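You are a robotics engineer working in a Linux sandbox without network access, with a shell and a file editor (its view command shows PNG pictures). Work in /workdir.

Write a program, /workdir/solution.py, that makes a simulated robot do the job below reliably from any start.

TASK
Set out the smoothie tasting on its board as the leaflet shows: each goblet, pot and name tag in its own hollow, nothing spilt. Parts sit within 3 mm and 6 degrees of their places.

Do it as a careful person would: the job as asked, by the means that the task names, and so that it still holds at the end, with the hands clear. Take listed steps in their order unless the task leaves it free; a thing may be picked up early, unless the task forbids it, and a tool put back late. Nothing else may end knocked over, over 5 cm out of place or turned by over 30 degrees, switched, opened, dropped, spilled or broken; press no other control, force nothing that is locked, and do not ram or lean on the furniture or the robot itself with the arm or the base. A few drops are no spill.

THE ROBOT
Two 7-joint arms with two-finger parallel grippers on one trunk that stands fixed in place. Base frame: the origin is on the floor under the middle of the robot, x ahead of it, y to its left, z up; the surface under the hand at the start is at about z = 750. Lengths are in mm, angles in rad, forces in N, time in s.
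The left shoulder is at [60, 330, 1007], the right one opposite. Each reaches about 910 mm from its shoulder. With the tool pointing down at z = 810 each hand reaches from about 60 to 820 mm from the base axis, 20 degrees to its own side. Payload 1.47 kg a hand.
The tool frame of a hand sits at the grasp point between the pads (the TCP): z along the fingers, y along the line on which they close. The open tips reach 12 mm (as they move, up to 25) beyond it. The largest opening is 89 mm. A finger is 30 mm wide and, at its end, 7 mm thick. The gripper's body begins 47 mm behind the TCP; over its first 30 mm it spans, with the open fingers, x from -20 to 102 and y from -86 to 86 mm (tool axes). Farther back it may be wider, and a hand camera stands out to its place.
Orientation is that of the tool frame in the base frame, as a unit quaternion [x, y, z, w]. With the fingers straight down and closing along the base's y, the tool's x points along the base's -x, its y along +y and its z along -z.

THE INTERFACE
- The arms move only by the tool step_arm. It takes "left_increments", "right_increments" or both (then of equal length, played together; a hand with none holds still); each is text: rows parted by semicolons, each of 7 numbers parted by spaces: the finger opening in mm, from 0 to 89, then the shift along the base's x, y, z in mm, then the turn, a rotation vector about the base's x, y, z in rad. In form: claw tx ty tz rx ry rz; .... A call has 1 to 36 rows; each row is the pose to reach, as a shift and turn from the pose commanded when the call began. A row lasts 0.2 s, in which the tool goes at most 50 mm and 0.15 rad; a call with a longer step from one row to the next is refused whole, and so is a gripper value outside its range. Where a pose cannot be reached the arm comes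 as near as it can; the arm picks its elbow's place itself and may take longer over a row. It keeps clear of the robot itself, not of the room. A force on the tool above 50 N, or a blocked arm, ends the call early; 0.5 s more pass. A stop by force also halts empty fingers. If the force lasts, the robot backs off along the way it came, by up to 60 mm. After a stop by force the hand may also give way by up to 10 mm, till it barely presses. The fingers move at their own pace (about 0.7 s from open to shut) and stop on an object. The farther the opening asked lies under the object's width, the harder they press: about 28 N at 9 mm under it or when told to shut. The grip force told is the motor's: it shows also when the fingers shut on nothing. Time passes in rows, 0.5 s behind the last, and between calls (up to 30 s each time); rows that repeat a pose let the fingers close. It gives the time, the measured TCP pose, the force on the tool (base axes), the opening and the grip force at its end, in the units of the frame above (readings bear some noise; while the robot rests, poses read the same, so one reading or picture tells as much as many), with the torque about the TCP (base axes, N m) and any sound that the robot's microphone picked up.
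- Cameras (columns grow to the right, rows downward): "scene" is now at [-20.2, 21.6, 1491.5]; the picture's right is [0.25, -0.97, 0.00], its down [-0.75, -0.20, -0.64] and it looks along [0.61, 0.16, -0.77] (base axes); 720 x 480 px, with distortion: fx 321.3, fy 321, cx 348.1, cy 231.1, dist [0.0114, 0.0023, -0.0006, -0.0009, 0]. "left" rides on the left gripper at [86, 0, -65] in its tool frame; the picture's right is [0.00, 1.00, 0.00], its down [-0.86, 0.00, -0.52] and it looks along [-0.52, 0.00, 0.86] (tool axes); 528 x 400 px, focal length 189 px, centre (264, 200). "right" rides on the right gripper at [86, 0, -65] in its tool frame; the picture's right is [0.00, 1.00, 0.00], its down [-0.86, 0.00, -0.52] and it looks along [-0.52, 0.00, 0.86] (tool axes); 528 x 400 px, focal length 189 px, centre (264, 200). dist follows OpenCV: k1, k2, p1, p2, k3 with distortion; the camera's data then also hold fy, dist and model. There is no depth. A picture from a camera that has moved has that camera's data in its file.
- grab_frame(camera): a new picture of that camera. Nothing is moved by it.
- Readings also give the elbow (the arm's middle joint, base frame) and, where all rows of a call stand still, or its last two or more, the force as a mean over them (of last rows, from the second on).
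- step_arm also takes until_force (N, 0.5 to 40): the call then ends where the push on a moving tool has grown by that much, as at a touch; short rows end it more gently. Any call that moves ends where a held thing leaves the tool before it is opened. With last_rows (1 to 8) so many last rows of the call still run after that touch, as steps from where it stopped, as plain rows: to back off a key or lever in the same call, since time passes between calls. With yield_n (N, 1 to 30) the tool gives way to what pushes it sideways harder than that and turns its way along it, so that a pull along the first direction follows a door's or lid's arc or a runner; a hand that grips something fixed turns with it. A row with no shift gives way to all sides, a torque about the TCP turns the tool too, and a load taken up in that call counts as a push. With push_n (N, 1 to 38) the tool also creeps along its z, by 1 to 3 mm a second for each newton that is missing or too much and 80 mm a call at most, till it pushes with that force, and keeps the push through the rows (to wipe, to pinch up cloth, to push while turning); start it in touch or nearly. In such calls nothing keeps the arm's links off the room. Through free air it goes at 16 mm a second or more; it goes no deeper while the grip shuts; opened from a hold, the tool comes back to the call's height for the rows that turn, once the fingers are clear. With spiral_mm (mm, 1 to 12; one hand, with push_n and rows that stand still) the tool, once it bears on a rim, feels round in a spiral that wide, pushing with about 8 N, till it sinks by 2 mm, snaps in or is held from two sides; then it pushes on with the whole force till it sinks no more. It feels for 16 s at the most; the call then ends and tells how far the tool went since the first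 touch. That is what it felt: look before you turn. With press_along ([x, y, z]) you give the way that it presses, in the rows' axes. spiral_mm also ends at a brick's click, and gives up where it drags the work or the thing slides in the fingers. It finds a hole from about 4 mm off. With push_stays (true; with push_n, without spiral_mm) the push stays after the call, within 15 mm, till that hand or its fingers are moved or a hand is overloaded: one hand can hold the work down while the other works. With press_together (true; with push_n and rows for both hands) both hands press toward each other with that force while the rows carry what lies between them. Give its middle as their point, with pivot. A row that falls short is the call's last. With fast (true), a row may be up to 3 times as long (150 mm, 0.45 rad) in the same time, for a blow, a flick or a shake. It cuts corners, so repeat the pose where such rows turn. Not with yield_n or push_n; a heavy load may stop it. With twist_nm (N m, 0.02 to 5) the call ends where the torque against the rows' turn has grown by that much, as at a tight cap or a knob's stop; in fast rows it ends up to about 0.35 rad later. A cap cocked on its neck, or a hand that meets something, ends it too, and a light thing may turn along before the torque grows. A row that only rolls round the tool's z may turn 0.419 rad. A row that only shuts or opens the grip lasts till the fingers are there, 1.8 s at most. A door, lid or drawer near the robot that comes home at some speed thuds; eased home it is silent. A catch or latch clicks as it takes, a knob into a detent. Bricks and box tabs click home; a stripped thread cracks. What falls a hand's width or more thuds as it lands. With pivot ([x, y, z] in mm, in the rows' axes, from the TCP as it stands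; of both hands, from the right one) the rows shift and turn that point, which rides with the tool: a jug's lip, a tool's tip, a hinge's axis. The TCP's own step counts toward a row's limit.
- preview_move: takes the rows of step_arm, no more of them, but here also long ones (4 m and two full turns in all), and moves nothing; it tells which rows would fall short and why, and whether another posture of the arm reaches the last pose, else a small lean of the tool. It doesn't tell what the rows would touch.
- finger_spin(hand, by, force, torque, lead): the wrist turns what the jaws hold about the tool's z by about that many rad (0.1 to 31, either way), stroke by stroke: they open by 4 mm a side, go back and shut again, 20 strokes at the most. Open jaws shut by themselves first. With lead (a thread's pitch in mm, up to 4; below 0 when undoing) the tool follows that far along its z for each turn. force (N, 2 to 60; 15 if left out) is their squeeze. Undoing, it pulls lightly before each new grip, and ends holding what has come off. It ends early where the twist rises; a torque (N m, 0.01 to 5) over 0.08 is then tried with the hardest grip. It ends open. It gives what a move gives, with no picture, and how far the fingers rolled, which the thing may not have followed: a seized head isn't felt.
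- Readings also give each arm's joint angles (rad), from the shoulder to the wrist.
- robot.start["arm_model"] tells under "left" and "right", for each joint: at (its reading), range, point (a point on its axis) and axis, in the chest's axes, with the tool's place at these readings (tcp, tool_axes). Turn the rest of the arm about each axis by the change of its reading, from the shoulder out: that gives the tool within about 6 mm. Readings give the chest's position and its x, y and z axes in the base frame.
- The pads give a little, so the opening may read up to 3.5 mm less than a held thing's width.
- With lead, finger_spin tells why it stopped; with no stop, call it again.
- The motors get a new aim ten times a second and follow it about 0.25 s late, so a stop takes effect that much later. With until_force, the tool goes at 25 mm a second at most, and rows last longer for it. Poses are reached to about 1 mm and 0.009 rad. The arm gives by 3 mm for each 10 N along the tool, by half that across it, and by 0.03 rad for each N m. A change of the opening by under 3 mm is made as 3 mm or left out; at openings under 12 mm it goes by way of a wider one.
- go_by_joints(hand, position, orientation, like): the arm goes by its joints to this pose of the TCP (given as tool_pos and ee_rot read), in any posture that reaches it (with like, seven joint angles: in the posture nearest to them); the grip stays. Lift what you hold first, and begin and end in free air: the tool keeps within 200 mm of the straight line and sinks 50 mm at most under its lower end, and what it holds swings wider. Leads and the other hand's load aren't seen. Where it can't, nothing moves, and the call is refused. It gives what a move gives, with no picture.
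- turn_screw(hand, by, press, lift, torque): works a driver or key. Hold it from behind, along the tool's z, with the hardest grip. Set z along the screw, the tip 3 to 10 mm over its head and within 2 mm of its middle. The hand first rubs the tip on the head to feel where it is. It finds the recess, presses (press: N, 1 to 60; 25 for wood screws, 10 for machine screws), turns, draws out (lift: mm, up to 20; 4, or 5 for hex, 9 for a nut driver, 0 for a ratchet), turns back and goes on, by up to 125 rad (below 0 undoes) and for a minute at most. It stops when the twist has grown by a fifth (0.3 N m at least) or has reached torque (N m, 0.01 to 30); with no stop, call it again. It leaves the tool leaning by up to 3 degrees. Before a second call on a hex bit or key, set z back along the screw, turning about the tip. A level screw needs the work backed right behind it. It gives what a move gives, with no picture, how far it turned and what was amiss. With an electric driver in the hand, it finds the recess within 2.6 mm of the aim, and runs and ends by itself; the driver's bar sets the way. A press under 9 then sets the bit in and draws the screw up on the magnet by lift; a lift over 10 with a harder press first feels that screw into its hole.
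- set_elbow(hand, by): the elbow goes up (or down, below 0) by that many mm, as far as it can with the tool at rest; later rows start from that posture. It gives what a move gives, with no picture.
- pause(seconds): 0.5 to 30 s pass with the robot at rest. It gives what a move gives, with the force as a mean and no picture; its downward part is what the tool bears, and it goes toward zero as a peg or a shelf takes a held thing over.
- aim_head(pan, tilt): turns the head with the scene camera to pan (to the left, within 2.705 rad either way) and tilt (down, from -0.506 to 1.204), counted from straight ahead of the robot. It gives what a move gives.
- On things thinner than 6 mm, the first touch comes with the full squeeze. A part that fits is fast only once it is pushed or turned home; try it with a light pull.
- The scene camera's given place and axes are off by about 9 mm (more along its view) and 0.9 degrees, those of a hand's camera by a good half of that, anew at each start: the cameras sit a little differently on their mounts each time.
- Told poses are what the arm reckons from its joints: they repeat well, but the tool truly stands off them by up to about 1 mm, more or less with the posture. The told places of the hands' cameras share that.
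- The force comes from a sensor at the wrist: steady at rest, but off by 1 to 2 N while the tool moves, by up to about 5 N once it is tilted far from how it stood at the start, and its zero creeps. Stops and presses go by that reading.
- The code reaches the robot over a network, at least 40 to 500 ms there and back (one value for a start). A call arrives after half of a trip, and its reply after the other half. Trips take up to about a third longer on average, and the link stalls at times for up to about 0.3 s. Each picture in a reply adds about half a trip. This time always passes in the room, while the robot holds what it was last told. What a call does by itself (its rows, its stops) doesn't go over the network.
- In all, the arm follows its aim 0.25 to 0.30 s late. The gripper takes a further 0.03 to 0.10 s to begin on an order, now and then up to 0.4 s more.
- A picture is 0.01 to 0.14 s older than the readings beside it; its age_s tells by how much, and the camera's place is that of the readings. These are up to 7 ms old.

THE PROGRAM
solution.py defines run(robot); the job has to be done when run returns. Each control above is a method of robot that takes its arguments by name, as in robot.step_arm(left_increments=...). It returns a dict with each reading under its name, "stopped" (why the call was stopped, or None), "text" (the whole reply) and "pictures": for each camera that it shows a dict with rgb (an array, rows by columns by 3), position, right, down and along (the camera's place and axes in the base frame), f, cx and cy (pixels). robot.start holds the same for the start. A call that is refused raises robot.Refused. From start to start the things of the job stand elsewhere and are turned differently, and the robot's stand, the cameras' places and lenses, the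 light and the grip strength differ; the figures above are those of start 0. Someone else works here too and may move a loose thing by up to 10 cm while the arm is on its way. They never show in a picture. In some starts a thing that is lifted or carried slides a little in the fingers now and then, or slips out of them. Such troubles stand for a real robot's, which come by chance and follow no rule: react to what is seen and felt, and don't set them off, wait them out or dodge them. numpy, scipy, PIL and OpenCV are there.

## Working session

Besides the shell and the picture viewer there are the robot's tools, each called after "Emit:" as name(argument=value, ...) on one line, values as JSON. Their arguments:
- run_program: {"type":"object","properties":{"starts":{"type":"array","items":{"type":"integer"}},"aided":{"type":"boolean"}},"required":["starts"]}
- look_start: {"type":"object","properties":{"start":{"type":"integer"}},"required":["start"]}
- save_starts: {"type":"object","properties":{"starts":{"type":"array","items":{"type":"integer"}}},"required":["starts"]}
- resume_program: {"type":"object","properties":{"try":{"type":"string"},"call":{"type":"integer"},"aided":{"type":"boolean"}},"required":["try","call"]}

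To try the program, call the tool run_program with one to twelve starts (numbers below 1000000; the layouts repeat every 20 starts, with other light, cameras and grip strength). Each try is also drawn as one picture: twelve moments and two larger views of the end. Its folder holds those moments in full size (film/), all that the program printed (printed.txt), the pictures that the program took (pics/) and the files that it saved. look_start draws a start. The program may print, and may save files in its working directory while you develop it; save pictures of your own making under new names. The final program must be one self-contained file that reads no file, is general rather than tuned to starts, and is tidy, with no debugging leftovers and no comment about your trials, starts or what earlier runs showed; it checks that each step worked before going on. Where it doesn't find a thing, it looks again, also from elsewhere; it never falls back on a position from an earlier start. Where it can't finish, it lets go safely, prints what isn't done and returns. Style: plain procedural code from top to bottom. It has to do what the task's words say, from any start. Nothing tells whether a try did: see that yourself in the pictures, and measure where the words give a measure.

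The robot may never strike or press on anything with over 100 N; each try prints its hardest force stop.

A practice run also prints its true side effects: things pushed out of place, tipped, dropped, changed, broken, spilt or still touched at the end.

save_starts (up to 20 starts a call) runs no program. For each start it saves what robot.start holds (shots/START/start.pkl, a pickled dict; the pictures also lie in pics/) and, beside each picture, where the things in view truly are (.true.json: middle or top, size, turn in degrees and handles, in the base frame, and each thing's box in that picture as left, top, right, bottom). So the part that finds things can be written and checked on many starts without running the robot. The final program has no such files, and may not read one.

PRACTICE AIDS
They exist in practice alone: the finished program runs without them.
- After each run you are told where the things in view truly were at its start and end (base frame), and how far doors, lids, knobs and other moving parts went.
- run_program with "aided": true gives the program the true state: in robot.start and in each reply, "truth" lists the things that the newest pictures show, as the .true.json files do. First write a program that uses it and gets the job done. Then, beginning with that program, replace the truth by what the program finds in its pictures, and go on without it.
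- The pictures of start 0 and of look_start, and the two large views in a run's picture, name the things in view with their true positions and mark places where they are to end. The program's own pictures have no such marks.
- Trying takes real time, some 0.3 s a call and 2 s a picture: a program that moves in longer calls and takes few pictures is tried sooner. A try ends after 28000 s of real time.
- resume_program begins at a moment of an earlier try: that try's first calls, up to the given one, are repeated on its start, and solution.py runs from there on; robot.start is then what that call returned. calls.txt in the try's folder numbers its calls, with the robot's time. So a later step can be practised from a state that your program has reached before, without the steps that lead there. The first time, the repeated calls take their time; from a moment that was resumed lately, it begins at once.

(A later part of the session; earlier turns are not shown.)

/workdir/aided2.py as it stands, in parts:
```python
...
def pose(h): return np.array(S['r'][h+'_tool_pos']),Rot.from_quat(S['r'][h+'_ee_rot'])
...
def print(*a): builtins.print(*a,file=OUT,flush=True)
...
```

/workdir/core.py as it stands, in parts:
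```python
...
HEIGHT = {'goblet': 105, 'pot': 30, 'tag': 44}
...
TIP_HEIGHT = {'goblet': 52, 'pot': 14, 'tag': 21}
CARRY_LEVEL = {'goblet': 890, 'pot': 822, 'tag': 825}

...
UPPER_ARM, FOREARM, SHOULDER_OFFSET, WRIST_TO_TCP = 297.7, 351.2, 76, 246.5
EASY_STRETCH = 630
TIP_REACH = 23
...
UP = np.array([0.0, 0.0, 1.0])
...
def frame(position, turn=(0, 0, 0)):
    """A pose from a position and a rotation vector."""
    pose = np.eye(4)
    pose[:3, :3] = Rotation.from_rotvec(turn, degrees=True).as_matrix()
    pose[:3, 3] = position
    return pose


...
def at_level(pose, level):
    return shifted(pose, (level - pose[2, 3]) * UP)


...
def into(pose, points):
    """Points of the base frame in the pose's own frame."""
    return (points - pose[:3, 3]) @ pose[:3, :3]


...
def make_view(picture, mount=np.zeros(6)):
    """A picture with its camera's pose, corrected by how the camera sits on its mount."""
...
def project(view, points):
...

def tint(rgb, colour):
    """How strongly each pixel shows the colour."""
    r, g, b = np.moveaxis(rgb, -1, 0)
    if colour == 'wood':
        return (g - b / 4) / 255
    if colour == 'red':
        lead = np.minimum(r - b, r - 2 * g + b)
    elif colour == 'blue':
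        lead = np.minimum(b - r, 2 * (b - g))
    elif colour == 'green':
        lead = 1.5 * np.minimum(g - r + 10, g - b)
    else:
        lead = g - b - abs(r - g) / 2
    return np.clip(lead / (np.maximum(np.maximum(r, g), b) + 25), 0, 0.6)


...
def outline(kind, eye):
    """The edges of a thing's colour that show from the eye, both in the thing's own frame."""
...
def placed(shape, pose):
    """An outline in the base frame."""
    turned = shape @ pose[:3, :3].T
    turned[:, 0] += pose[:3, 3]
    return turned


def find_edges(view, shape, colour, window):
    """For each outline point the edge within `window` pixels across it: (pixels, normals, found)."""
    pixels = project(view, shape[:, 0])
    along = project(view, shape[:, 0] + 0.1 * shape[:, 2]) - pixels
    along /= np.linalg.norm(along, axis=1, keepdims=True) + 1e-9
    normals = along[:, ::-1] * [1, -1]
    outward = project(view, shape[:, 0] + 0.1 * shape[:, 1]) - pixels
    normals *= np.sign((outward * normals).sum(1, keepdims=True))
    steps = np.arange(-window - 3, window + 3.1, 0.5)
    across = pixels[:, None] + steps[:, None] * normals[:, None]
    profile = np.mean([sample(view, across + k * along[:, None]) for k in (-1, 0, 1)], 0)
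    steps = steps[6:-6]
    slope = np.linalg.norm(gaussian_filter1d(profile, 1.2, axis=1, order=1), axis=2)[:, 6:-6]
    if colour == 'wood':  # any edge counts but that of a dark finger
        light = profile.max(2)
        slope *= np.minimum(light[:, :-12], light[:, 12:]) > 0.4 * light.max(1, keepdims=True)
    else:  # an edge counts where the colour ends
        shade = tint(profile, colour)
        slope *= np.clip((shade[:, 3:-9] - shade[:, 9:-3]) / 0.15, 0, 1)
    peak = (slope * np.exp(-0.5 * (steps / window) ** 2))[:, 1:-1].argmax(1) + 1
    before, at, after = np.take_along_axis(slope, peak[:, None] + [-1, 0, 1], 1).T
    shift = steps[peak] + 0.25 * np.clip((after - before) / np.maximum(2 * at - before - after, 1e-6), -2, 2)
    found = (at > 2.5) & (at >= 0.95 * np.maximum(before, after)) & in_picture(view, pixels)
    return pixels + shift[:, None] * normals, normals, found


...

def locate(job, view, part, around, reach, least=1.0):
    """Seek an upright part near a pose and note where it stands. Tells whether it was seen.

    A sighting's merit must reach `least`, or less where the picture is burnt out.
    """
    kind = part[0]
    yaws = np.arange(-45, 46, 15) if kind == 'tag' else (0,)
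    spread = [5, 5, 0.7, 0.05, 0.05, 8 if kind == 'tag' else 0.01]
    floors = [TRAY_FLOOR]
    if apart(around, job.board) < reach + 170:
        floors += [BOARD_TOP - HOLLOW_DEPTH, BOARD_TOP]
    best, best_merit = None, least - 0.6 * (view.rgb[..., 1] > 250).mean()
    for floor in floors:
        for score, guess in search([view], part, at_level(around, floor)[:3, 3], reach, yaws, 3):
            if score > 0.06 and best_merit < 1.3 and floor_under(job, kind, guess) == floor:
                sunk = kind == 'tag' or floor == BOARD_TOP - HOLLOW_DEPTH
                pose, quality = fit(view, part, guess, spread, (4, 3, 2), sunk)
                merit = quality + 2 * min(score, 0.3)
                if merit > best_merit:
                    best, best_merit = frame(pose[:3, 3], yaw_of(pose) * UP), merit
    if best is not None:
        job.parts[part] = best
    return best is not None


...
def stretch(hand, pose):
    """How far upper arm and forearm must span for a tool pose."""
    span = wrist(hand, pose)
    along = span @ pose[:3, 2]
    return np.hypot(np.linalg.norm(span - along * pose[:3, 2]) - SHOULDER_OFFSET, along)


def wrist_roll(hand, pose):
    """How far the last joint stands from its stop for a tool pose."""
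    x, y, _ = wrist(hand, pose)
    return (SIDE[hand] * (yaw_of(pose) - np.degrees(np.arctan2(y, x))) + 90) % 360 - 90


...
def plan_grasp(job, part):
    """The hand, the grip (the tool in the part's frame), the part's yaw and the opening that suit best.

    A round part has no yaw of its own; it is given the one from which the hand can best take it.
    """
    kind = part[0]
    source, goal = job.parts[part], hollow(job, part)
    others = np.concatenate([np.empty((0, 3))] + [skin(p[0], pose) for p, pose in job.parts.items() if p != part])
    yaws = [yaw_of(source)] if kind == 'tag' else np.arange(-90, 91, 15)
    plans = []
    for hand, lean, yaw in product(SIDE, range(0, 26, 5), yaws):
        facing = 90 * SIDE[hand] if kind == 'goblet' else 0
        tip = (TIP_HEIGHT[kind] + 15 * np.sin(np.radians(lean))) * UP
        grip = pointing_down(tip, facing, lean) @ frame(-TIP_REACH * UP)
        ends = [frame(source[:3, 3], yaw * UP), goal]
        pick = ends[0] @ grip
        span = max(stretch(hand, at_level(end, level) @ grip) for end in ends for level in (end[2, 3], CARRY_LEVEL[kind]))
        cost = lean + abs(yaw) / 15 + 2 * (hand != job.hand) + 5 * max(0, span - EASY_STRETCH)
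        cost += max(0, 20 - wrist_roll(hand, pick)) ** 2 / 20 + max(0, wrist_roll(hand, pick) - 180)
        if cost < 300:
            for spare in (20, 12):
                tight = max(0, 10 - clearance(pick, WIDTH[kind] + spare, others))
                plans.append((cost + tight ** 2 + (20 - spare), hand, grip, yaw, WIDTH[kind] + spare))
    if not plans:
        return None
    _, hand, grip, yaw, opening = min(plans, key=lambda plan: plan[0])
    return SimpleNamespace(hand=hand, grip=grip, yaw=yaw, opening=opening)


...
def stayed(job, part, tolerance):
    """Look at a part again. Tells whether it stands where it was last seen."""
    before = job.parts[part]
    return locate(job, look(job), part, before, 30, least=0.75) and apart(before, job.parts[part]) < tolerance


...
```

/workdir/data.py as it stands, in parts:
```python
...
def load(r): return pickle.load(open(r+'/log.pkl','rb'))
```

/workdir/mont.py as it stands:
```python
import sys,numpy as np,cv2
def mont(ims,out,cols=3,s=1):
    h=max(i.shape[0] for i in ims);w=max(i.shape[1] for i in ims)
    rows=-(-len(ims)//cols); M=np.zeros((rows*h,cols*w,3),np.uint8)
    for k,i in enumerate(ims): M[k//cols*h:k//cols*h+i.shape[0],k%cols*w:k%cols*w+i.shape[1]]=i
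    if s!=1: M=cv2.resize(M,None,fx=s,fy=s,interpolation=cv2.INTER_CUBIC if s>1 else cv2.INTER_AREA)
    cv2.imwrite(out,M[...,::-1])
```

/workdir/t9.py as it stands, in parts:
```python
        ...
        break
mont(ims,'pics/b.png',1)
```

Emit:
run_program(starts=[1,16], aided=true)

```text
start 1: the program ran to its end; ended at 503 s after 341 calls; force stops 0; side effects: none; picture: runs/011_start1/film.png
truly, at the start (base frame, mm): tasting board middle [388.0, 17.0, 761.0], turned -88.0 degrees; red-stemmed goblet middle [564.0, 344.0, 806.0], turned -90.0 degrees; date pot middle [474.0, -309.0, 769.0], turned -90.0 degrees; date name tag middle [570.0, -216.0, 776.0], turned -90.0 degrees; blue-stemmed goblet middle [449.0, 254.0, 806.0], turned -90.0 degrees; sesame pot middle [602.0, -309.0, 769.0], turned -90.0 degrees; sesame name tag middle [408.0, -216.0, 776.0], turned -90.0 degrees; green-stemmed goblet middle [564.0, 254.0, 806.0], turned -90.0 degrees; mango pot middle [410.0, -309.0, 769.0], turned -90.0 degrees; mango name tag middle [516.0, -216.0, 776.0], turned -90.0 degrees; yellow-stemmed goblet middle [449.0, 344.0, 806.0], turned -90.0 degrees; berry pot middle [538.0, -309.0, 769.0], turned -90.0 degrees; berry name tag middle [462.0, -216.0, 776.0], turned -90.0 degrees; smoothie tasting leaflet middle [756.0, 19.0, 883.0], turned -90.0 degrees; garnish tray middle [506.0, -261.0, 757.0], turned -90.0 degrees; goblet tray middle [506.0, 299.0, 756.0], turned -90.0 degrees
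truly, at the end (base frame, mm): tasting board middle [388.0, 17.0, 761.0], turned -88.0 degrees; red-stemmed goblet middle [434.0, 124.0, 815.0], turned -88.0 degrees; date pot middle [368.0, 121.0, 778.0], turned -73.0 degrees; date name tag middle [319.0, 120.0, 785.0], turned -87.0 degrees; blue-stemmed goblet middle [437.0, 54.0, 815.0], turned -87.0 degrees; sesame pot middle [371.0, 52.0, 778.0], turned -76.0 degrees; sesame name tag middle [322.0, 49.0, 785.0], turned -87.0 degrees; green-stemmed goblet middle [440.0, -16.0, 815.0], turned -87.0 degrees; mango pot middle [374.0, -19.0, 778.0], turned -73.0 degrees; mango name tag middle [325.0, -20.0, 785.0], turned -87.0 degrees; yellow-stemmed goblet middle [443.0, -86.0, 815.0], turned -87.0 degrees; berry pot middle [376.0, -89.0, 778.0], turned -73.0 degrees; berry name tag middle [329.0, -90.0, 785.0], turned -87.0 degrees; goblet tray middle [506.0, 299.0, 756.0], turned -90.0 degrees; garnish tray middle [506.0, -261.0, 757.0], turned -90.0 degrees
The tasting is set out.

start 16: the program ran to its end; ended at 429 s after 308 calls; force stops 0; side effects: none; picture: runs/011_start16/film.png
truly, at the start (base frame, mm): tasting board middle [546.0, 219.0, 761.0], turned -90.0 degrees; red-stemmed goblet middle [714.0, 544.0, 806.0], turned -90.0 degrees; date pot middle [624.0, -109.0, 769.0], turned -90.0 degrees; date name tag middle [720.0, -16.0, 776.0], turned -90.0 degrees; blue-stemmed goblet middle [599.0, 454.0, 806.0], turned -90.0 degrees; sesame pot middle [752.0, -109.0, 769.0], turned -90.0 degrees; sesame name tag middle [558.0, -16.0, 776.0], turned -90.0 degrees; green-stemmed goblet middle [714.0, 454.0, 806.0], turned -90.0 degrees; mango pot middle [560.0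, -109.0, 769.0], turned -90.0 degrees; mango name tag middle [666.0, -16.0, 776.0], turned -90.0 degrees; yellow-stemmed goblet middle [599.0, 544.0, 806.0], turned -90.0 degrees; berry pot middle [688.0, -109.0, 769.0], turned -90.0 degrees; berry name tag middle [612.0, -16.0, 776.0], turned -90.0 degrees; goblet tray middle [656.0, 499.0, 756.0], turned -90.0 degrees
truly, at the end (base frame, mm): tasting board middle [546.0, 219.0, 761.0], turned -90.0 degrees; red-stemmed goblet middle [596.0, 323.0, 815.0], turned -60.0 degrees; date pot middle [530.0, 323.0, 778.0], turned -90.0 degrees; date name tag middle [481.0, 324.0, 785.0], turned -90.0 degrees; blue-stemmed goblet middle [596.0, 254.0, 815.0], turned -90.0 degrees; sesame pot middle [529.0, 254.0, 778.0], turned -90.0 degrees; sesame name tag middle [482.0, 254.0, 785.0], turned -90.0 degrees; green-stemmed goblet middle [597.0, 183.0, 815.0], turned -90.0 degrees; mango pot middle [531.0, 184.0, 778.0], turned -90.0 degrees; mango name tag middle [482.0, 184.0, 785.0], turned -90.0 degrees; yellow-stemmed goblet middle [596.0, 113.0, 815.0], turned -90.0 degrees; berry pot middle [530.0, 114.0, 778.0], turned -90.0 degrees; berry name tag middle [481.0, 114.0, 785.0], turned -90.0 degrees; goblet tray middle [656.0, 499.0, 756.0], turned -90.0 degrees
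The tasting is set out.
```

```bash
cd /workdir; cut -c1-200 runs/011_start1/out.txt | head -75; echo; grep -h '!!\|==\|cpu' runs/011_start1/out.txt runs/011_start16/out.txt | cut -c1-220 | tail -50
```

```text
10 t22    cal right [-2.6, -3.4, 5.1, 0.5, 0.2, -0.1] [387.9, 17.4, 772.5]
13 t26    survey ('right',) 7
21 t42    cal left [-3.8, 0.7, 10.0, -0.5, 0.3, -0.5] [387.9, 18.1, 773.4]
24 t47    survey ('left',) 11
24 t47    plan ('left', 0, 0, 71)
26 t51    locate ['scan'] ('goblet', 'red') True [-1.0, 0.6, 0.3] [0.76]
26 t51    plan ('left', 0, 0, 71)
28 t54    locate ['pick', 'stayed'] ('goblet', 'red') True [-1.0, 1.3, 0.5] [0.85]
30 t56    locate ['pick', 'stayed'] ('goblet', 'red') True [-1.0, 1.4, 0.4] [0.88]
32 t60    locate ['pick', 'stayed'] ('goblet', 'red') True [-0.8, 1.1, 0.8] [0.8]
36 t68    held  rel hollow [-0.5, -0.7, 125.9] turn [0.2, 0.3, -0.0] err [-0.0, -0.7, -0.6] 0 q 0.46 w 50.8 F [-0.1, 0.2, -0.9]
38 t72    held  rel hollow [-0.4, 0.1, 20.1] turn [0.2, -0.1, -0.0] err [-0.2, 0.1, -0.4] 0 q 0.78 w 50.8 F [-0.1, -0.1, -1.0]
40 t75    held sunk rel hollow [-0.0, 0.1, 0.2] turn [0.3, 0.3, -0.1] err [-0.5, -0.0, -0.3] 0 q 0.42 w 50.8 F [-0.3, 0.3, 0.1]
43 t79    locate ['stayed'] ('goblet', 'red') True [-0.2, 1.2, 0.4] [0.83]
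43 t79 == ok ('goblet', 'red') [-0.3, 0.3, 0.0] (0, -88.0)
43 t79    plan ('left', 0, 0, 71)
47 t84    locate ['scan'] ('goblet', 'blue') True [-0.9, 0.9, 0.6] [0.89]
47 t84    plan ('left', 0, 0, 71)
49 t87    locate ['pick', 'stayed'] ('goblet', 'blue') True [-0.8, 0.9, 0.7] [0.87]
51 t88    locate ['pick', 'stayed'] ('goblet', 'blue') True [-0.9, 0.9, 0.9] [0.86]
53 t93    locate ['pick', 'stayed'] ('goblet', 'blue') True [-0.8, 0.7, 0.7] [0.81]
57 t101    held  rel hollow [-0.4, -0.6, 126.9] turn [0.1, 0.2, 0.3] err [-0.8, -0.5, 0.4] 0 q 0.81 w 50.8 F [-0.1, 0.3, -1.0]
59 t104    held  rel hollow [-0.5, 1.6, 19.9] turn [0.3, 0.1, -0.2] err [-0.1, 0.4, 0.4] 0 q 0.73 w 50.8 F [-0.1, -0.1, -1.1]
61 t106    held  rel hollow [-0.1, -0.7, 20.0] turn [-0.2, 0.0, -0.2] err [0.3, -0.3, 0.5] 0 q 0.72 w 50.8 F [0.1, 0.1, -1.2]
63 t108    held  rel hollow [-0.1, -0.4, 19.9] turn [-0.2, 0.0, 0.3] err [0.3, 0.1, 0.4] 0 q 0.75 w 50.8 F [-0.1, -0.1, -1.1]
65 t112    held sunk rel hollow [-1.5, 5.3, -1.6] turn [1.0, 1.4, 0.2] err [-0.8, 4.7, -2.1] 0 q 0.6 w 50.8 F [-0.2, -0.1, -0.4]
68 t115    locate ['stayed'] ('goblet', 'blue') True [-0.0, 1.3, 0.6] [0.97]
68 t115 == ok ('goblet', 'blue') [0.3, 0.3, 0.0] (0, -87.0)
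68 t115    plan ('left', 0, 0, 71)
72 t121    locate ['scan'] ('goblet', 'green') True [-0.7, 0.7, 0.3] [0.73, 0.13, 0.15]
72 t121    plan ('left', 0, 0, 71)
74 t123    locate ['pick', 'stayed'] ('goblet', 'green') True [-0.9, 1.2, 0.7] [0.81]
76 t125    locate ['pick', 'stayed'] ('goblet', 'green') True [-0.9, 1.0, 0.7] [0.78]
78 t129    locate ['pick', 'stayed'] ('goblet', 'green') True [-0.9, 1.1, 0.8] [0.73]
82 t138    held  rel hollow [-0.3, -0.5, 126.6] turn [0.1, -0.1, -0.3] err [0.1, -0.3, 0.2] 0 q 0.73 w 50.8 F [0.0, 0.1, -1.0]
84 t141    held  rel hollow [0.1, 0.5, 19.9] turn [0.1, 0.0, 0.4] err [-0.4, -0.4, -0.6] 0 q 0.68 w 50.8 F [0.0, 0.1, -1.2]
86 t145    held sunk rel hollow [0.3, 1.0, -0.2] turn [0.5, 0.1, 0.3] err [-0.1, 0.8, -0.8] 0 q 0.6 w 50.8 F [0.0, -0.1, 0.1]
89 t148    locate ['stayed'] ('goblet', 'green') True [-0.0, 1.3, 0.5] [0.92]
89 t148 == ok ('goblet', 'green') [0.8, 0.2, 0.0] (0, -87.0)
89 t148    plan ('left', 0, 0, 71)
93 t154    locate ['scan'] ('goblet', 'yellow') True [-1.1, 1.7, 0.5] [0.89]
93 t154    plan ('left', 0, 0, 71)
95 t156    locate ['pick', 'stayed'] ('goblet', 'yellow') True [-1.0, 1.9, 0.3] [0.84]
97 t158    locate ['pick', 'stayed'] ('goblet', 'yellow') True [-0.9, 1.8, 0.5] [0.79, 0.07, 0.09]
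99 t162    locate ['pick', 'stayed'] ('goblet', 'yellow') True [-0.9, 1.5, 0.6] [0.56, 0.18, 0.4]
103 t171    held  rel hollow [-1.1, 1.2, 127.3] turn [0.7, 0.2, 0.2] err [-0.3, -0.1, -0.2] 0 q 0.55 w 50.8 F [-0.2, 0.4, -1.2]
105 t174    held  rel hollow [0.7, -1.0, 20.0] turn [-0.1, -0.3, 0.2] err [0.0, 0.4, -0.5] 0 q 0.19 w 50.8 F [-0.1, 0.0, -1.1]
107 t176    held  rel hollow [-0.7, -0.5, 19.8] turn [-0.1, 0.3, -0.3] err [0.1, -0.2, 0.3] 0 q 0.24 w 50.8 F [0.0, -0.1, -0.9]
109 t178    held  rel hollow [0.9, -0.2, 20.2] turn [-0.1, -0.3, 0.1] err [0.3, 0.1, -0.3] 0 q 0.29 w 50.8 F [0.0, -0.2, -1.1]
111 t182    held sunk rel hollow [0.5, -0.9, 0.4] turn [-0.4, -0.1, 0.1] err [0.1, -1.2, -0.2] 0 q 0.38 w 50.8 F [0.2, 0.0, 0.2]
114 t186    locate ['stayed'] ('goblet', 'yellow') True [0.2, 1.8, 0.4] [0.83, 0.23, 0.18, 0.2]
114 t186 == ok ('goblet', 'yellow') [1.4, 0.2, 0.0] (0, -87.0)
118 t193 !! locate ['survey', 'scan'] ('pot', 'red') False None [0.24, 0.2, 0.2, 0.1]
118 t193    survey ('left', 20, 270) 11
120 t195 !! locate ['survey', 'scan'] ('pot', 'red') False None [0.15, 0.06, 0.0]
120 t195    survey ('left', 120, 330) 11
123 t200    locate ['survey', 'scan'] ('pot', 'red') True [0.8, 1.5, -0.1] [0.53, 0.37, 0.37]
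123 t200    survey ('right', 20, 270) 12
123 t200    plan ('right', -15, 0, 61.5)
125 t202 !! locate ['scan'] ('pot', 'red') False None [0.51, 0.29, 0.2]
127 t205 !! locate ['survey', 'scan'] ('pot', 'red') False None [0.45, 0.33, 0.39]
127 t205    survey ('right', 20, 270) 11
129 t207    locate ['survey', 'scan'] ('pot', 'red') True [-0.1, -1.5, -0.1] [0.61, 0.22]
129 t207    survey ('right', 120, 330) 12
129 t207    plan ('right', -15, 0, 61.5)
131 t209 !! locate ['scan'] ('pot', 'red') False None [0.45, 0.33, 0.39]
133 t211 !! locate ['survey', 'scan'] ('pot', 'red') False None [0.45, 0.35, 0.39]
133 t211    survey ('right', 20, 270) 11
135 t214    locate ['survey', 'scan'] ('pot', 'red') True [1.3, 1.4, -0.1] [0.63, 0.24]
135 t214    survey ('right', 120, 330) 12
135 t214    plan ('right', -15, 0, 61.5)
137 t217 !! locate ['scan'] ('pot', 'red') False None [0.43, 0.27, 0.27]
139 t219 !! locate ['survey', 'scan'] ('pot', 'red') False None [0.51, 0.39, 0.35]
139 t219    survey ('right', 20, 270) 11
141 t222    locate ['survey', 'scan'] ('pot', 'red') True [1.0, 0.9, -0.1] [0.61, 0.24]

43 t79 == ok ('goblet', 'red') [-0.3, 0.3, 0.0] (0, -88.0)
68 t115 == ok ('goblet', 'blue') [0.3, 0.3, 0.0] (0, -87.0)
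89 t148 == ok ('goblet', 'green') [0.8, 0.2, 0.0] (0, -87.0)
114 t186 == ok ('goblet', 'yellow') [1.4, 0.2, 0.0] (0, -87.0)
118 t193 !! locate ['survey', 'scan'] ('pot', 'red') False None [0.24, 0.2, 0.2, 0.1]
120 t195 !! locate ['survey', 'scan'] ('pot', 'red') False None [0.15, 0.06, 0.0]
125 t202 !! locate ['scan'] ('pot', 'red') False None [0.51, 0.29, 0.2]
127 t205 !! locate ['survey', 'scan'] ('pot', 'red') False None [0.45, 0.33, 0.39]
131 t209 !! locate ['scan'] ('pot', 'red') False None [0.45, 0.33, 0.39]
133 t211 !! locate ['survey', 'scan'] ('pot', 'red') False None [0.45, 0.35, 0.39]
137 t217 !! locate ['scan'] ('pot', 'red') False None [0.43, 0.27, 0.27]
139 t219 !! locate ['survey', 'scan'] ('pot', 'red') False None [0.51, 0.39, 0.35]
162 t252 == ok ('pot', 'red') [-0.3, -0.4, 0.0] (0, -73.0)
197 t298 !! MOVED sesame pot [371.0, 52.0, 781.0] -> [371.0, 52.0, 778.0] -76.0 0 ['set_out', 'let_go']
199 t299 == ok ('pot', 'blue') [0.2, 0.6, 0.0] (0, -76.0)
224 t334 == ok ('pot', 'green') [0.8, -0.5, 0.0] (0, -73.0)
247 t368 == ok ('pot', 'yellow') [0.3, -0.5, 0.0] (0, -73.0)
272 t404 == ok ('tag', 'red') [-1.4, 0.3, 0.0] (0, -87.0)
293 t434 == ok ('tag', 'blue') [-0.8, -0.7, 0.0] (0, -87.0)
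314 t465 == ok ('tag', 'green') [-0.3, 0.2, 0.0] (0, -87.0)
339 t497 == ok ('tag', 'yellow') [1.3, 0.2, 0.0] (0, -87.0)
341 t502 cpu 11.951303369
45 t71 == ok ('goblet', 'red') [0.0, -1.0, 0.0] (0, -60.0)
70 t102 == ok ('goblet', 'blue') [0.0, 0.0, 0.0] (0, -90.0)
91 t131 == ok ('goblet', 'green') [1.0, -1.0, 0.0] (0, -90.0)
112 t162 == ok ('goblet', 'yellow') [0.0, -1.0, 0.0] (0, -90.0)
116 t167 !! locate ['scan'] ('pot', 'red') False None [0.49, 0.35, 0.24]
118 t171 !! locate ['survey', 'scan'] ('pot', 'red') False None [0.18, 0.22, 0.27, 0.22, 0.2]
120 t173 !! locate ['survey', 'scan'] ('pot', 'red') False None [0.24, 0.27]
151 t215 == ok ('pot', 'red') [0.0, -1.0, 0.0] (0, -90.0)
174 t249 == ok ('pot', 'blue') [-1.0, 0.0, 0.0] (0, -90.0)
197 t277 == ok ('pot', 'green') [1.0, 0.0, 0.0] (0, -90.0)
201 t283 !! locate ['scan'] ('tag', 'blue') True [0.4, -5.1, -0.0] [0.54, 0.47, 0.54]
220 t306 == ok ('pot', 'yellow') [0.0, 0.0, 0.0] (0, -90.0)
242 t340 == ok ('tag', 'red') [-1.0, 0.0, 0.0] (0, -90.0)
263 t368 == ok ('tag', 'blue') [0.0, 0.0, 0.0] (0, -90.0)
285 t398 == ok ('tag', 'green') [0.0, 0.0, 0.0] (0, -90.0)
306 t424 == ok ('tag', 'yellow') [-1.0, 0.0, 0.0] (0, -90.0)
308 t429 cpu 9.74618224
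```

View /workdir/runs/011_start1/film.png

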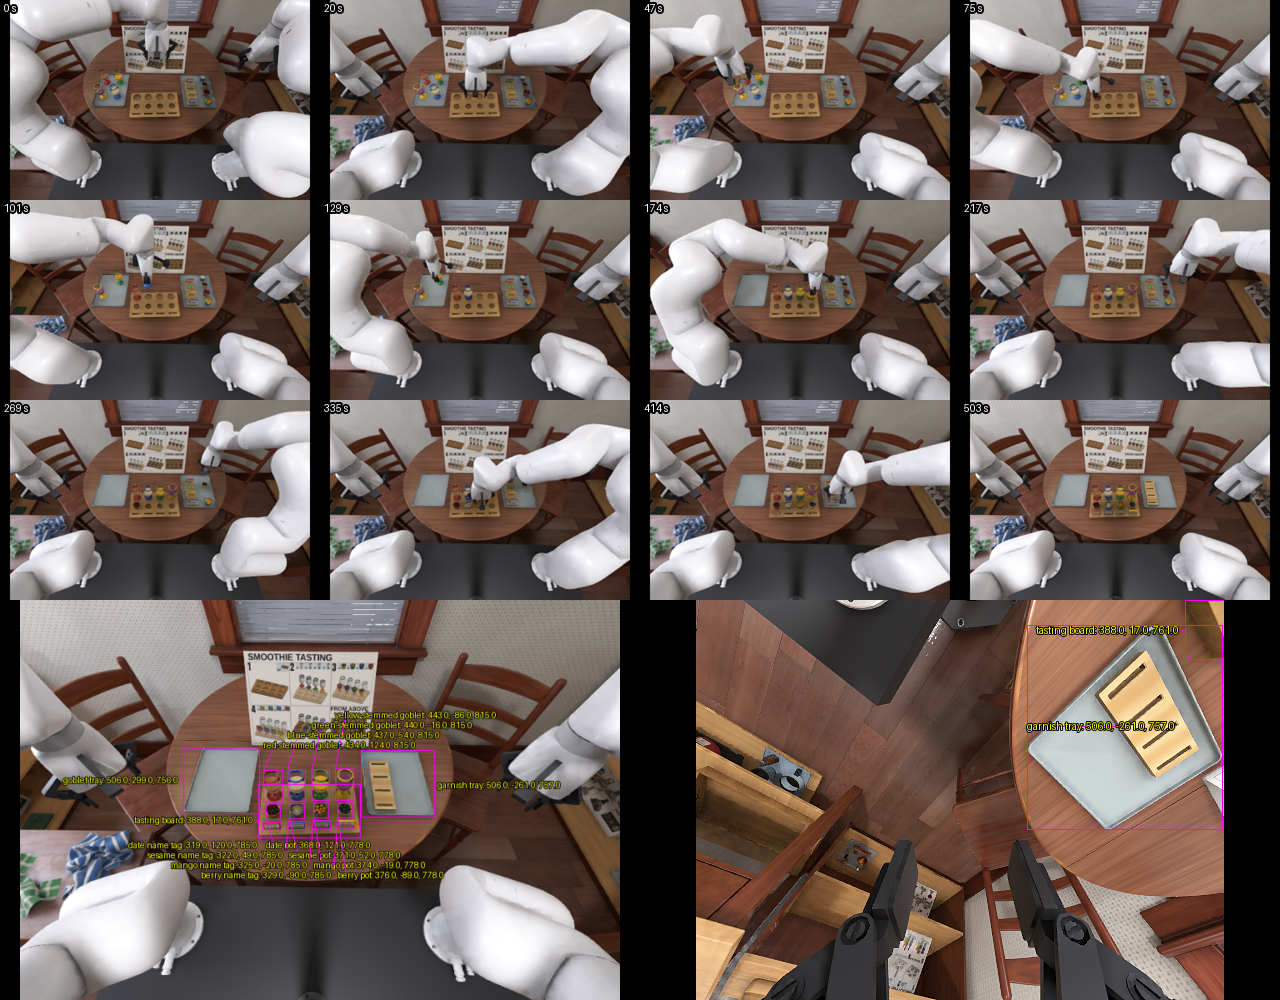

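```bash
cd /workdir; awk '$1>=170 && $1<=199' runs/011_start1/out.txt | cut -c1-200; python3 - <<'E'
import pickle,numpy as np
s=pickle.load(open('shots/1/start.pkl','rb'))
m=s['arm_model']['right']
print([j['range'] for j in m['joints']] if 'joints' in m else m)
from core import *
from mont import mont
ims=[]
for r,ns in (('011_start1',(125,131)),('011_start16',(116,201))):
  for l in pickle.load(open(f'runs/{r}/log.pkl','rb')):
    if l['n'] in ns:
        v=make_view(l['pic'],l['mount']); k=('pot','red') if l['n']!=201 else ('tag','blue'); c=project(v,np.array(l['truth'][k]['centre'])+[0,0,10]).round().astype(int)
        crop=v.rgb[c[1]-30:c[1]+30,c[0]-30:c[0]+30][::-1,::-1]
        ims+=[crop.astype(np.uint8),np.repeat((tint(crop,k[1])*400).astype(np.uint8)[...,None],3,2)]
mont(ims,'pics/b.png',4,5)
E
```

```text
170 t262    locate ['pick', 'stayed'] ('pot', 'blue') True [0.0, 0.2, 0.5] [0.86]
172 t265    locate ['pick', 'stayed'] ('pot', 'blue') True [0.1, 0.8, 0.2] [0.84]
176 t275    held  rel hollow [0.7, -1.9, 62.2] turn [-2.5, -2.7, 0.1] err [0.6, -1.0, -0.8] 3 q 0.71 w 40.9 F [-0.2, -0.5, -0.8]
178 t277    held  rel hollow [-0.9, 0.3, 20.7] turn [0.1, 0.4, 0.1] err [0.7, 0.5, -0.2] 1 q 0.39 w 40.9 F [0.2, 0.0, -0.3]
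180 t278    held  rel hollow [-1.2, -0.5, 20.5] turn [-1.1, 1.0, 0.2] err [-0.4, 0.1, 0.5] 1 q 0.35 w 40.9 F [0.5, -0.1, -0.3]
182 t280    held  rel hollow [-1.8, -1.7, 22.2] turn [-1.9, 0.1, -0.4] err [-3.3, -1.9, 2.2] 1 q 0.45 w 40.9 F [-0.1, -0.4, -0.1]
184 t282    held  rel hollow [0.2, 0.1, 19.6] turn [0.1, -0.3, 0.1] err [-2.4, -1.6, 1.6] 3 q 0.51 w 40.9 F [0.0, -0.6, -0.3]
186 t285    held sunk rel hollow [-0.9, 0.6, 11.7] turn [0.3, 0.2, 0.1] err [-3.3, -1.2, 2.7] 3 q 0.42 w 40.9 F [-0.5, -0.6, 0.1]
188 t287    held  rel hollow [2.5, 2.0, 20.1] turn [1.8, -0.8, 0.1] err [-0.2, -0.2, 0.1] 3 q 0.47 w 40.9 F [-0.2, -0.9, -0.4]
190 t289    held  rel hollow [-2.9, -1.5, 22.3] turn [-0.7, 0.4, 0.2] err [-3.2, -2.0, 2.4] 1 q 0.41 w 40.9 F [-0.4, -0.5, -0.9]
192 t290    held  rel hollow [2.6, 1.2, 18.0] turn [-0.1, -0.3, -0.1] err [-1.0, -1.6, 1.0] 2 q 0.51 w 40.9 F [0.2, -0.2, -0.7]
194 t292    held  rel hollow [-0.2, -0.9, 20.2] turn [-0.5, -0.3, 0.0] err [-0.9, -1.5, 1.2] 2 q 0.47 w 40.9 F [0.1, -0.4, -0.1]
196 t296    held sunk rel hollow [-0.3, -0.1, 3.8] turn [-0.2, -0.3, 0.0] err [-1.0, -0.8, 0.8] 2 q 0.35 w 40.9 F [-0.2, 0.0, 0.5]
197 t298 !! MOVED sesame pot [371.0, 52.0, 781.0] -> [371.0, 52.0, 778.0] -76.0 0 ['set_out', 'let_go']
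199 t299    locate ['stayed'] ('pot', 'blue') True [-0.0, 0.6, 0.2] [0.88]
199 t299 == ok ('pot', 'blue') [0.2, 0.6, 0.0] (0, -76.0)
199 t299    plan ('right', -15, 0, 61.5)
{'at': [-1.09711, -0.5784, 0.68731, 2.15164, 0.35587, 1.46451, 2.60665], 'range': [[-3.05433, 3.05433], [-2.02458, 2.05949], [-3.05433, 3.05433], [-0.05236, 3.15905], [-3.05433, 3.05433], [-1.65806, 3.10669], [-3.05433, 3.05433]], 'point': [[60.0, -330.0, 0.0], [60.0, -330.0, 0.0], [-13.1, -187.5, 245.3], [32.1, -202.5, 267.5], [345.6, -356.6, 303.3], [345.6, -356.6, 303.3], [410.9, -395.4, 206.3]], 'axis': [[0.0, 0.0, 1.0], [0.8899, 0.4561, 0.0], [-0.2494, 0.4865, 0.8373], [0.4455, 0.8254, -0.3469], [0.8557, -0.5065, -0.1063], [0.5093, 0.8606, -0.0005], [-0.0003, -0.0003, -1.0]], 'slides': [False, False, False, False, False, False, False], 'tcp': [410.9, -395.4, 56.5], 'tool_axes': [[-1.0, -0.0005, 0.0003], [-0.0005, 1.0, -0.0003], [-0.0003, -0.0003, -1.0]]}
```

View /workdir/pics/b.png

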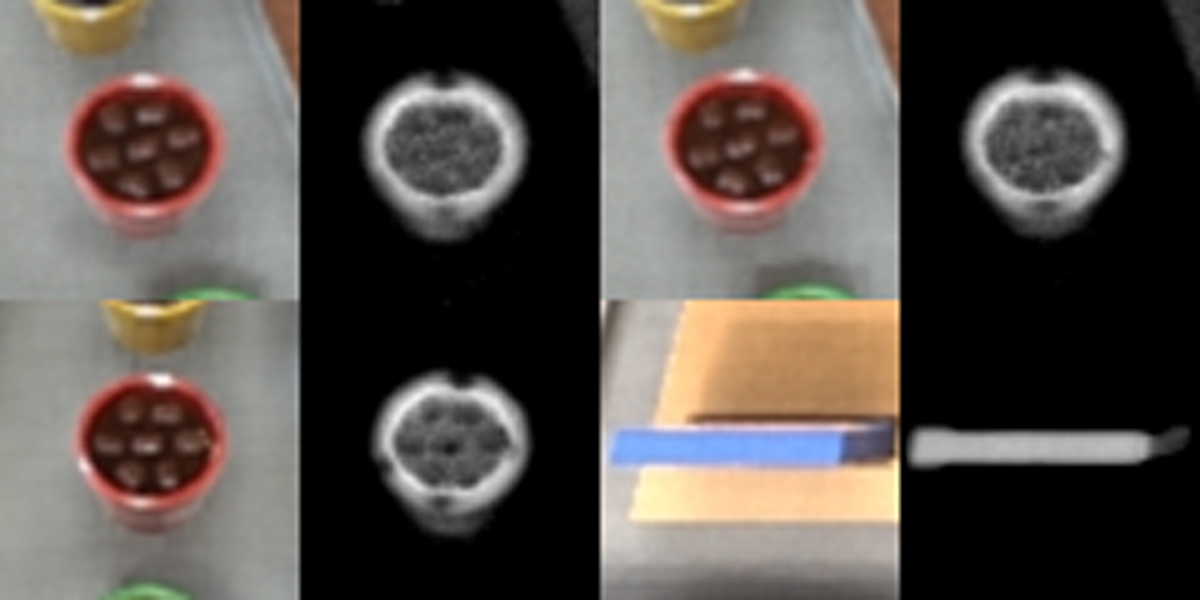

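```bash
cd /workdir; cat > show.py <<'E'
import pickle,sys,numpy as np
from core import *
import core
from mont import mont
def toolof(l):
    return frame(l['reading'][l['hand']+'_tool_pos'],Rotation.from_quat(l['reading'][l['hand']+'_ee_rot']).as_rotvec(degrees=True))
def tpose(l,k):
    t=l['truth'][k]; return frame([*t['centre'][:2],t['centre'][2]-HEIGHT[k[0]]/2],(t['yaw']+90)*UP*(k[0]=='tag'))
def draw(v,k,pose,s=4,w=50,dots=True):
    sh=placed(outline(k[0],into(pose,v.pose[:3,3])),pose); px=project(v,sh[:,0]); e,n,f=find_edges(v,sh,k[1],3)
    c=((px.max(0)+px.min(0))/2).round().astype(int); x0,y0=c[0]-w,c[1]-w
    A=np.float32([[s,0,-x0*s+(s-1)/2],[0,s,-y0*s+(s-1)/2]])
    im=cv2.warpAffine(v.rgb.astype(np.uint8),A,(int(2*w*s),int(2*w*s)),flags=cv2.INTER_CUBIC)
    if dots:
      for p,q,ok in zip(px,e,f):
        cv2.circle(im,tuple((A@[*p,1]).round().astype(int)),1,(255,0,255),-1)
        if ok: cv2.circle(im,tuple((A@[*q,1]).round().astype(int)),1,(0,255,255),-1)
    return im[::-1,::-1]
if __name__=='__main__':
    ims=[]
    for a in sys.argv[2:]:
        r,ns=a.split(':'); ns=[int(n) for n in ns.split(',')]
        for l in pickle.load(open(f'runs/{r}/log.pkl','rb')):
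            if l['n'] in ns:
                if sys.argv[1]=='full': ims.append(l['pic']['rgb'][::-1,::-1]); continue
                w=int(sys.argv[1]); ims.append(draw(make_view(l['pic'],l['mount']),l['part'],tpose(l,l['part']),200/w,w))
    mont(ims,'pics/b.png',3 if sys.argv[1]=='full' else 4)
E
python3 show.py 45 011_start1:178,182,190,196
```

```text
(no output)
```

View /workdir/pics/b.png

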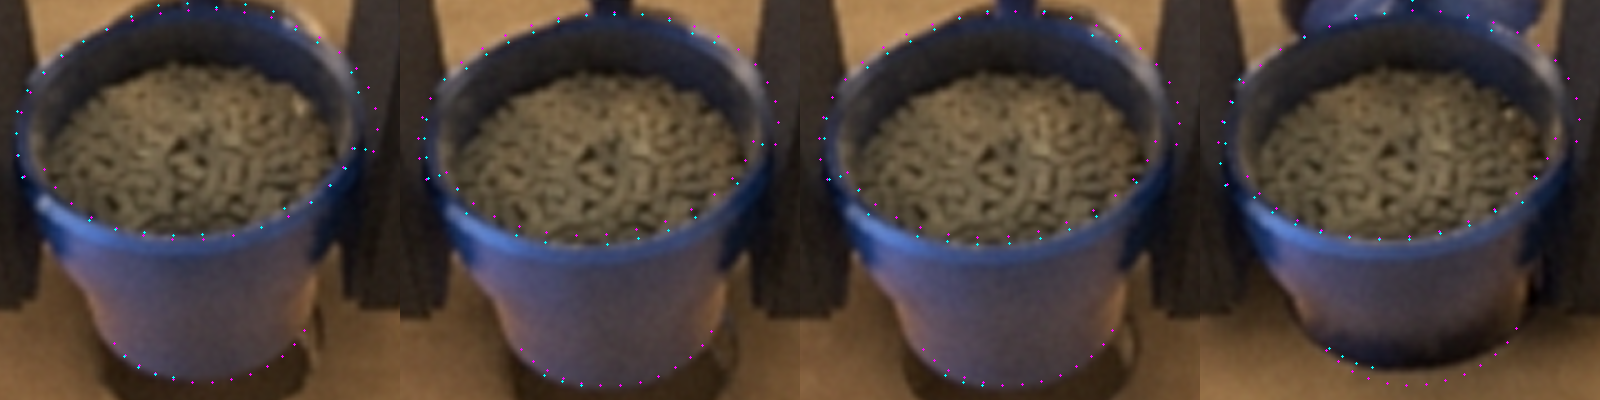

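```bash
cd /workdir; cat > ed.py <<'E'
s=open('core.py').read()
def rep(a,b):
    global s
    assert s.count(a)==1,(s.count(a),a)
    s=s.replace(a,b)
def save():
    open('core.py','w').write(s); open('solution.py','w').write(s+open('tail.py').read())
E
python3 - <<'E'
from ed import *
rep("""        span = max(stretch(hand, at_level(end, level) @ grip) for end in ends for level in (end[2, 3], CARRY_LEVEL[kind]))
        cost = lean + abs(yaw) / 15 + 2 * (hand != job.hand) + 5 * max(0, span - EASY_STRETCH)
        cost += max(0, 20 - wrist_roll(hand, pick)) ** 2 / 20 + max(0, wrist_roll(hand, pick) - 180)
""","""        strain = max(max(stretch(hand, end @ grip) - EASY_STRETCH,
                         stretch(hand, at_level(end, CARRY_LEVEL[kind]) @ grip) - FULL_STRETCH) for end in ends)
        roll = wrist_roll(hand, pick)
        cost = lean + abs(yaw) / 5 + 2 * (hand != job.hand) + 5 * max(0, strain) + 2 * max(0, 3 - roll, roll - 180)
""")
rep("EASY_STRETCH = 630","EASY_STRETCH, FULL_STRETCH = 630, 644")
rep("{'goblet': 890,","{'goblet': 886,")
rep("return np.clip(lead / (np.maximum(np.maximum(r, g), b) + 25), 0, 0.6)","return np.clip(lead / (np.maximum(np.maximum(r, g), b) + 45), floor, 0.6)")
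rep("def tint(rgb, colour):","def tint(rgb, colour, floor=0.0):")
rep("shade = tint(profile, colour)","shade = tint(profile, colour, -0.1)")
rep("/ 0.15, 0, 1)","/ 0.12, 0, 1)")
rep("reach, least=1.0","reach, least=0.9")
rep("least=0.75","least=0.7")
save()
E
```

```text
(no output)
```

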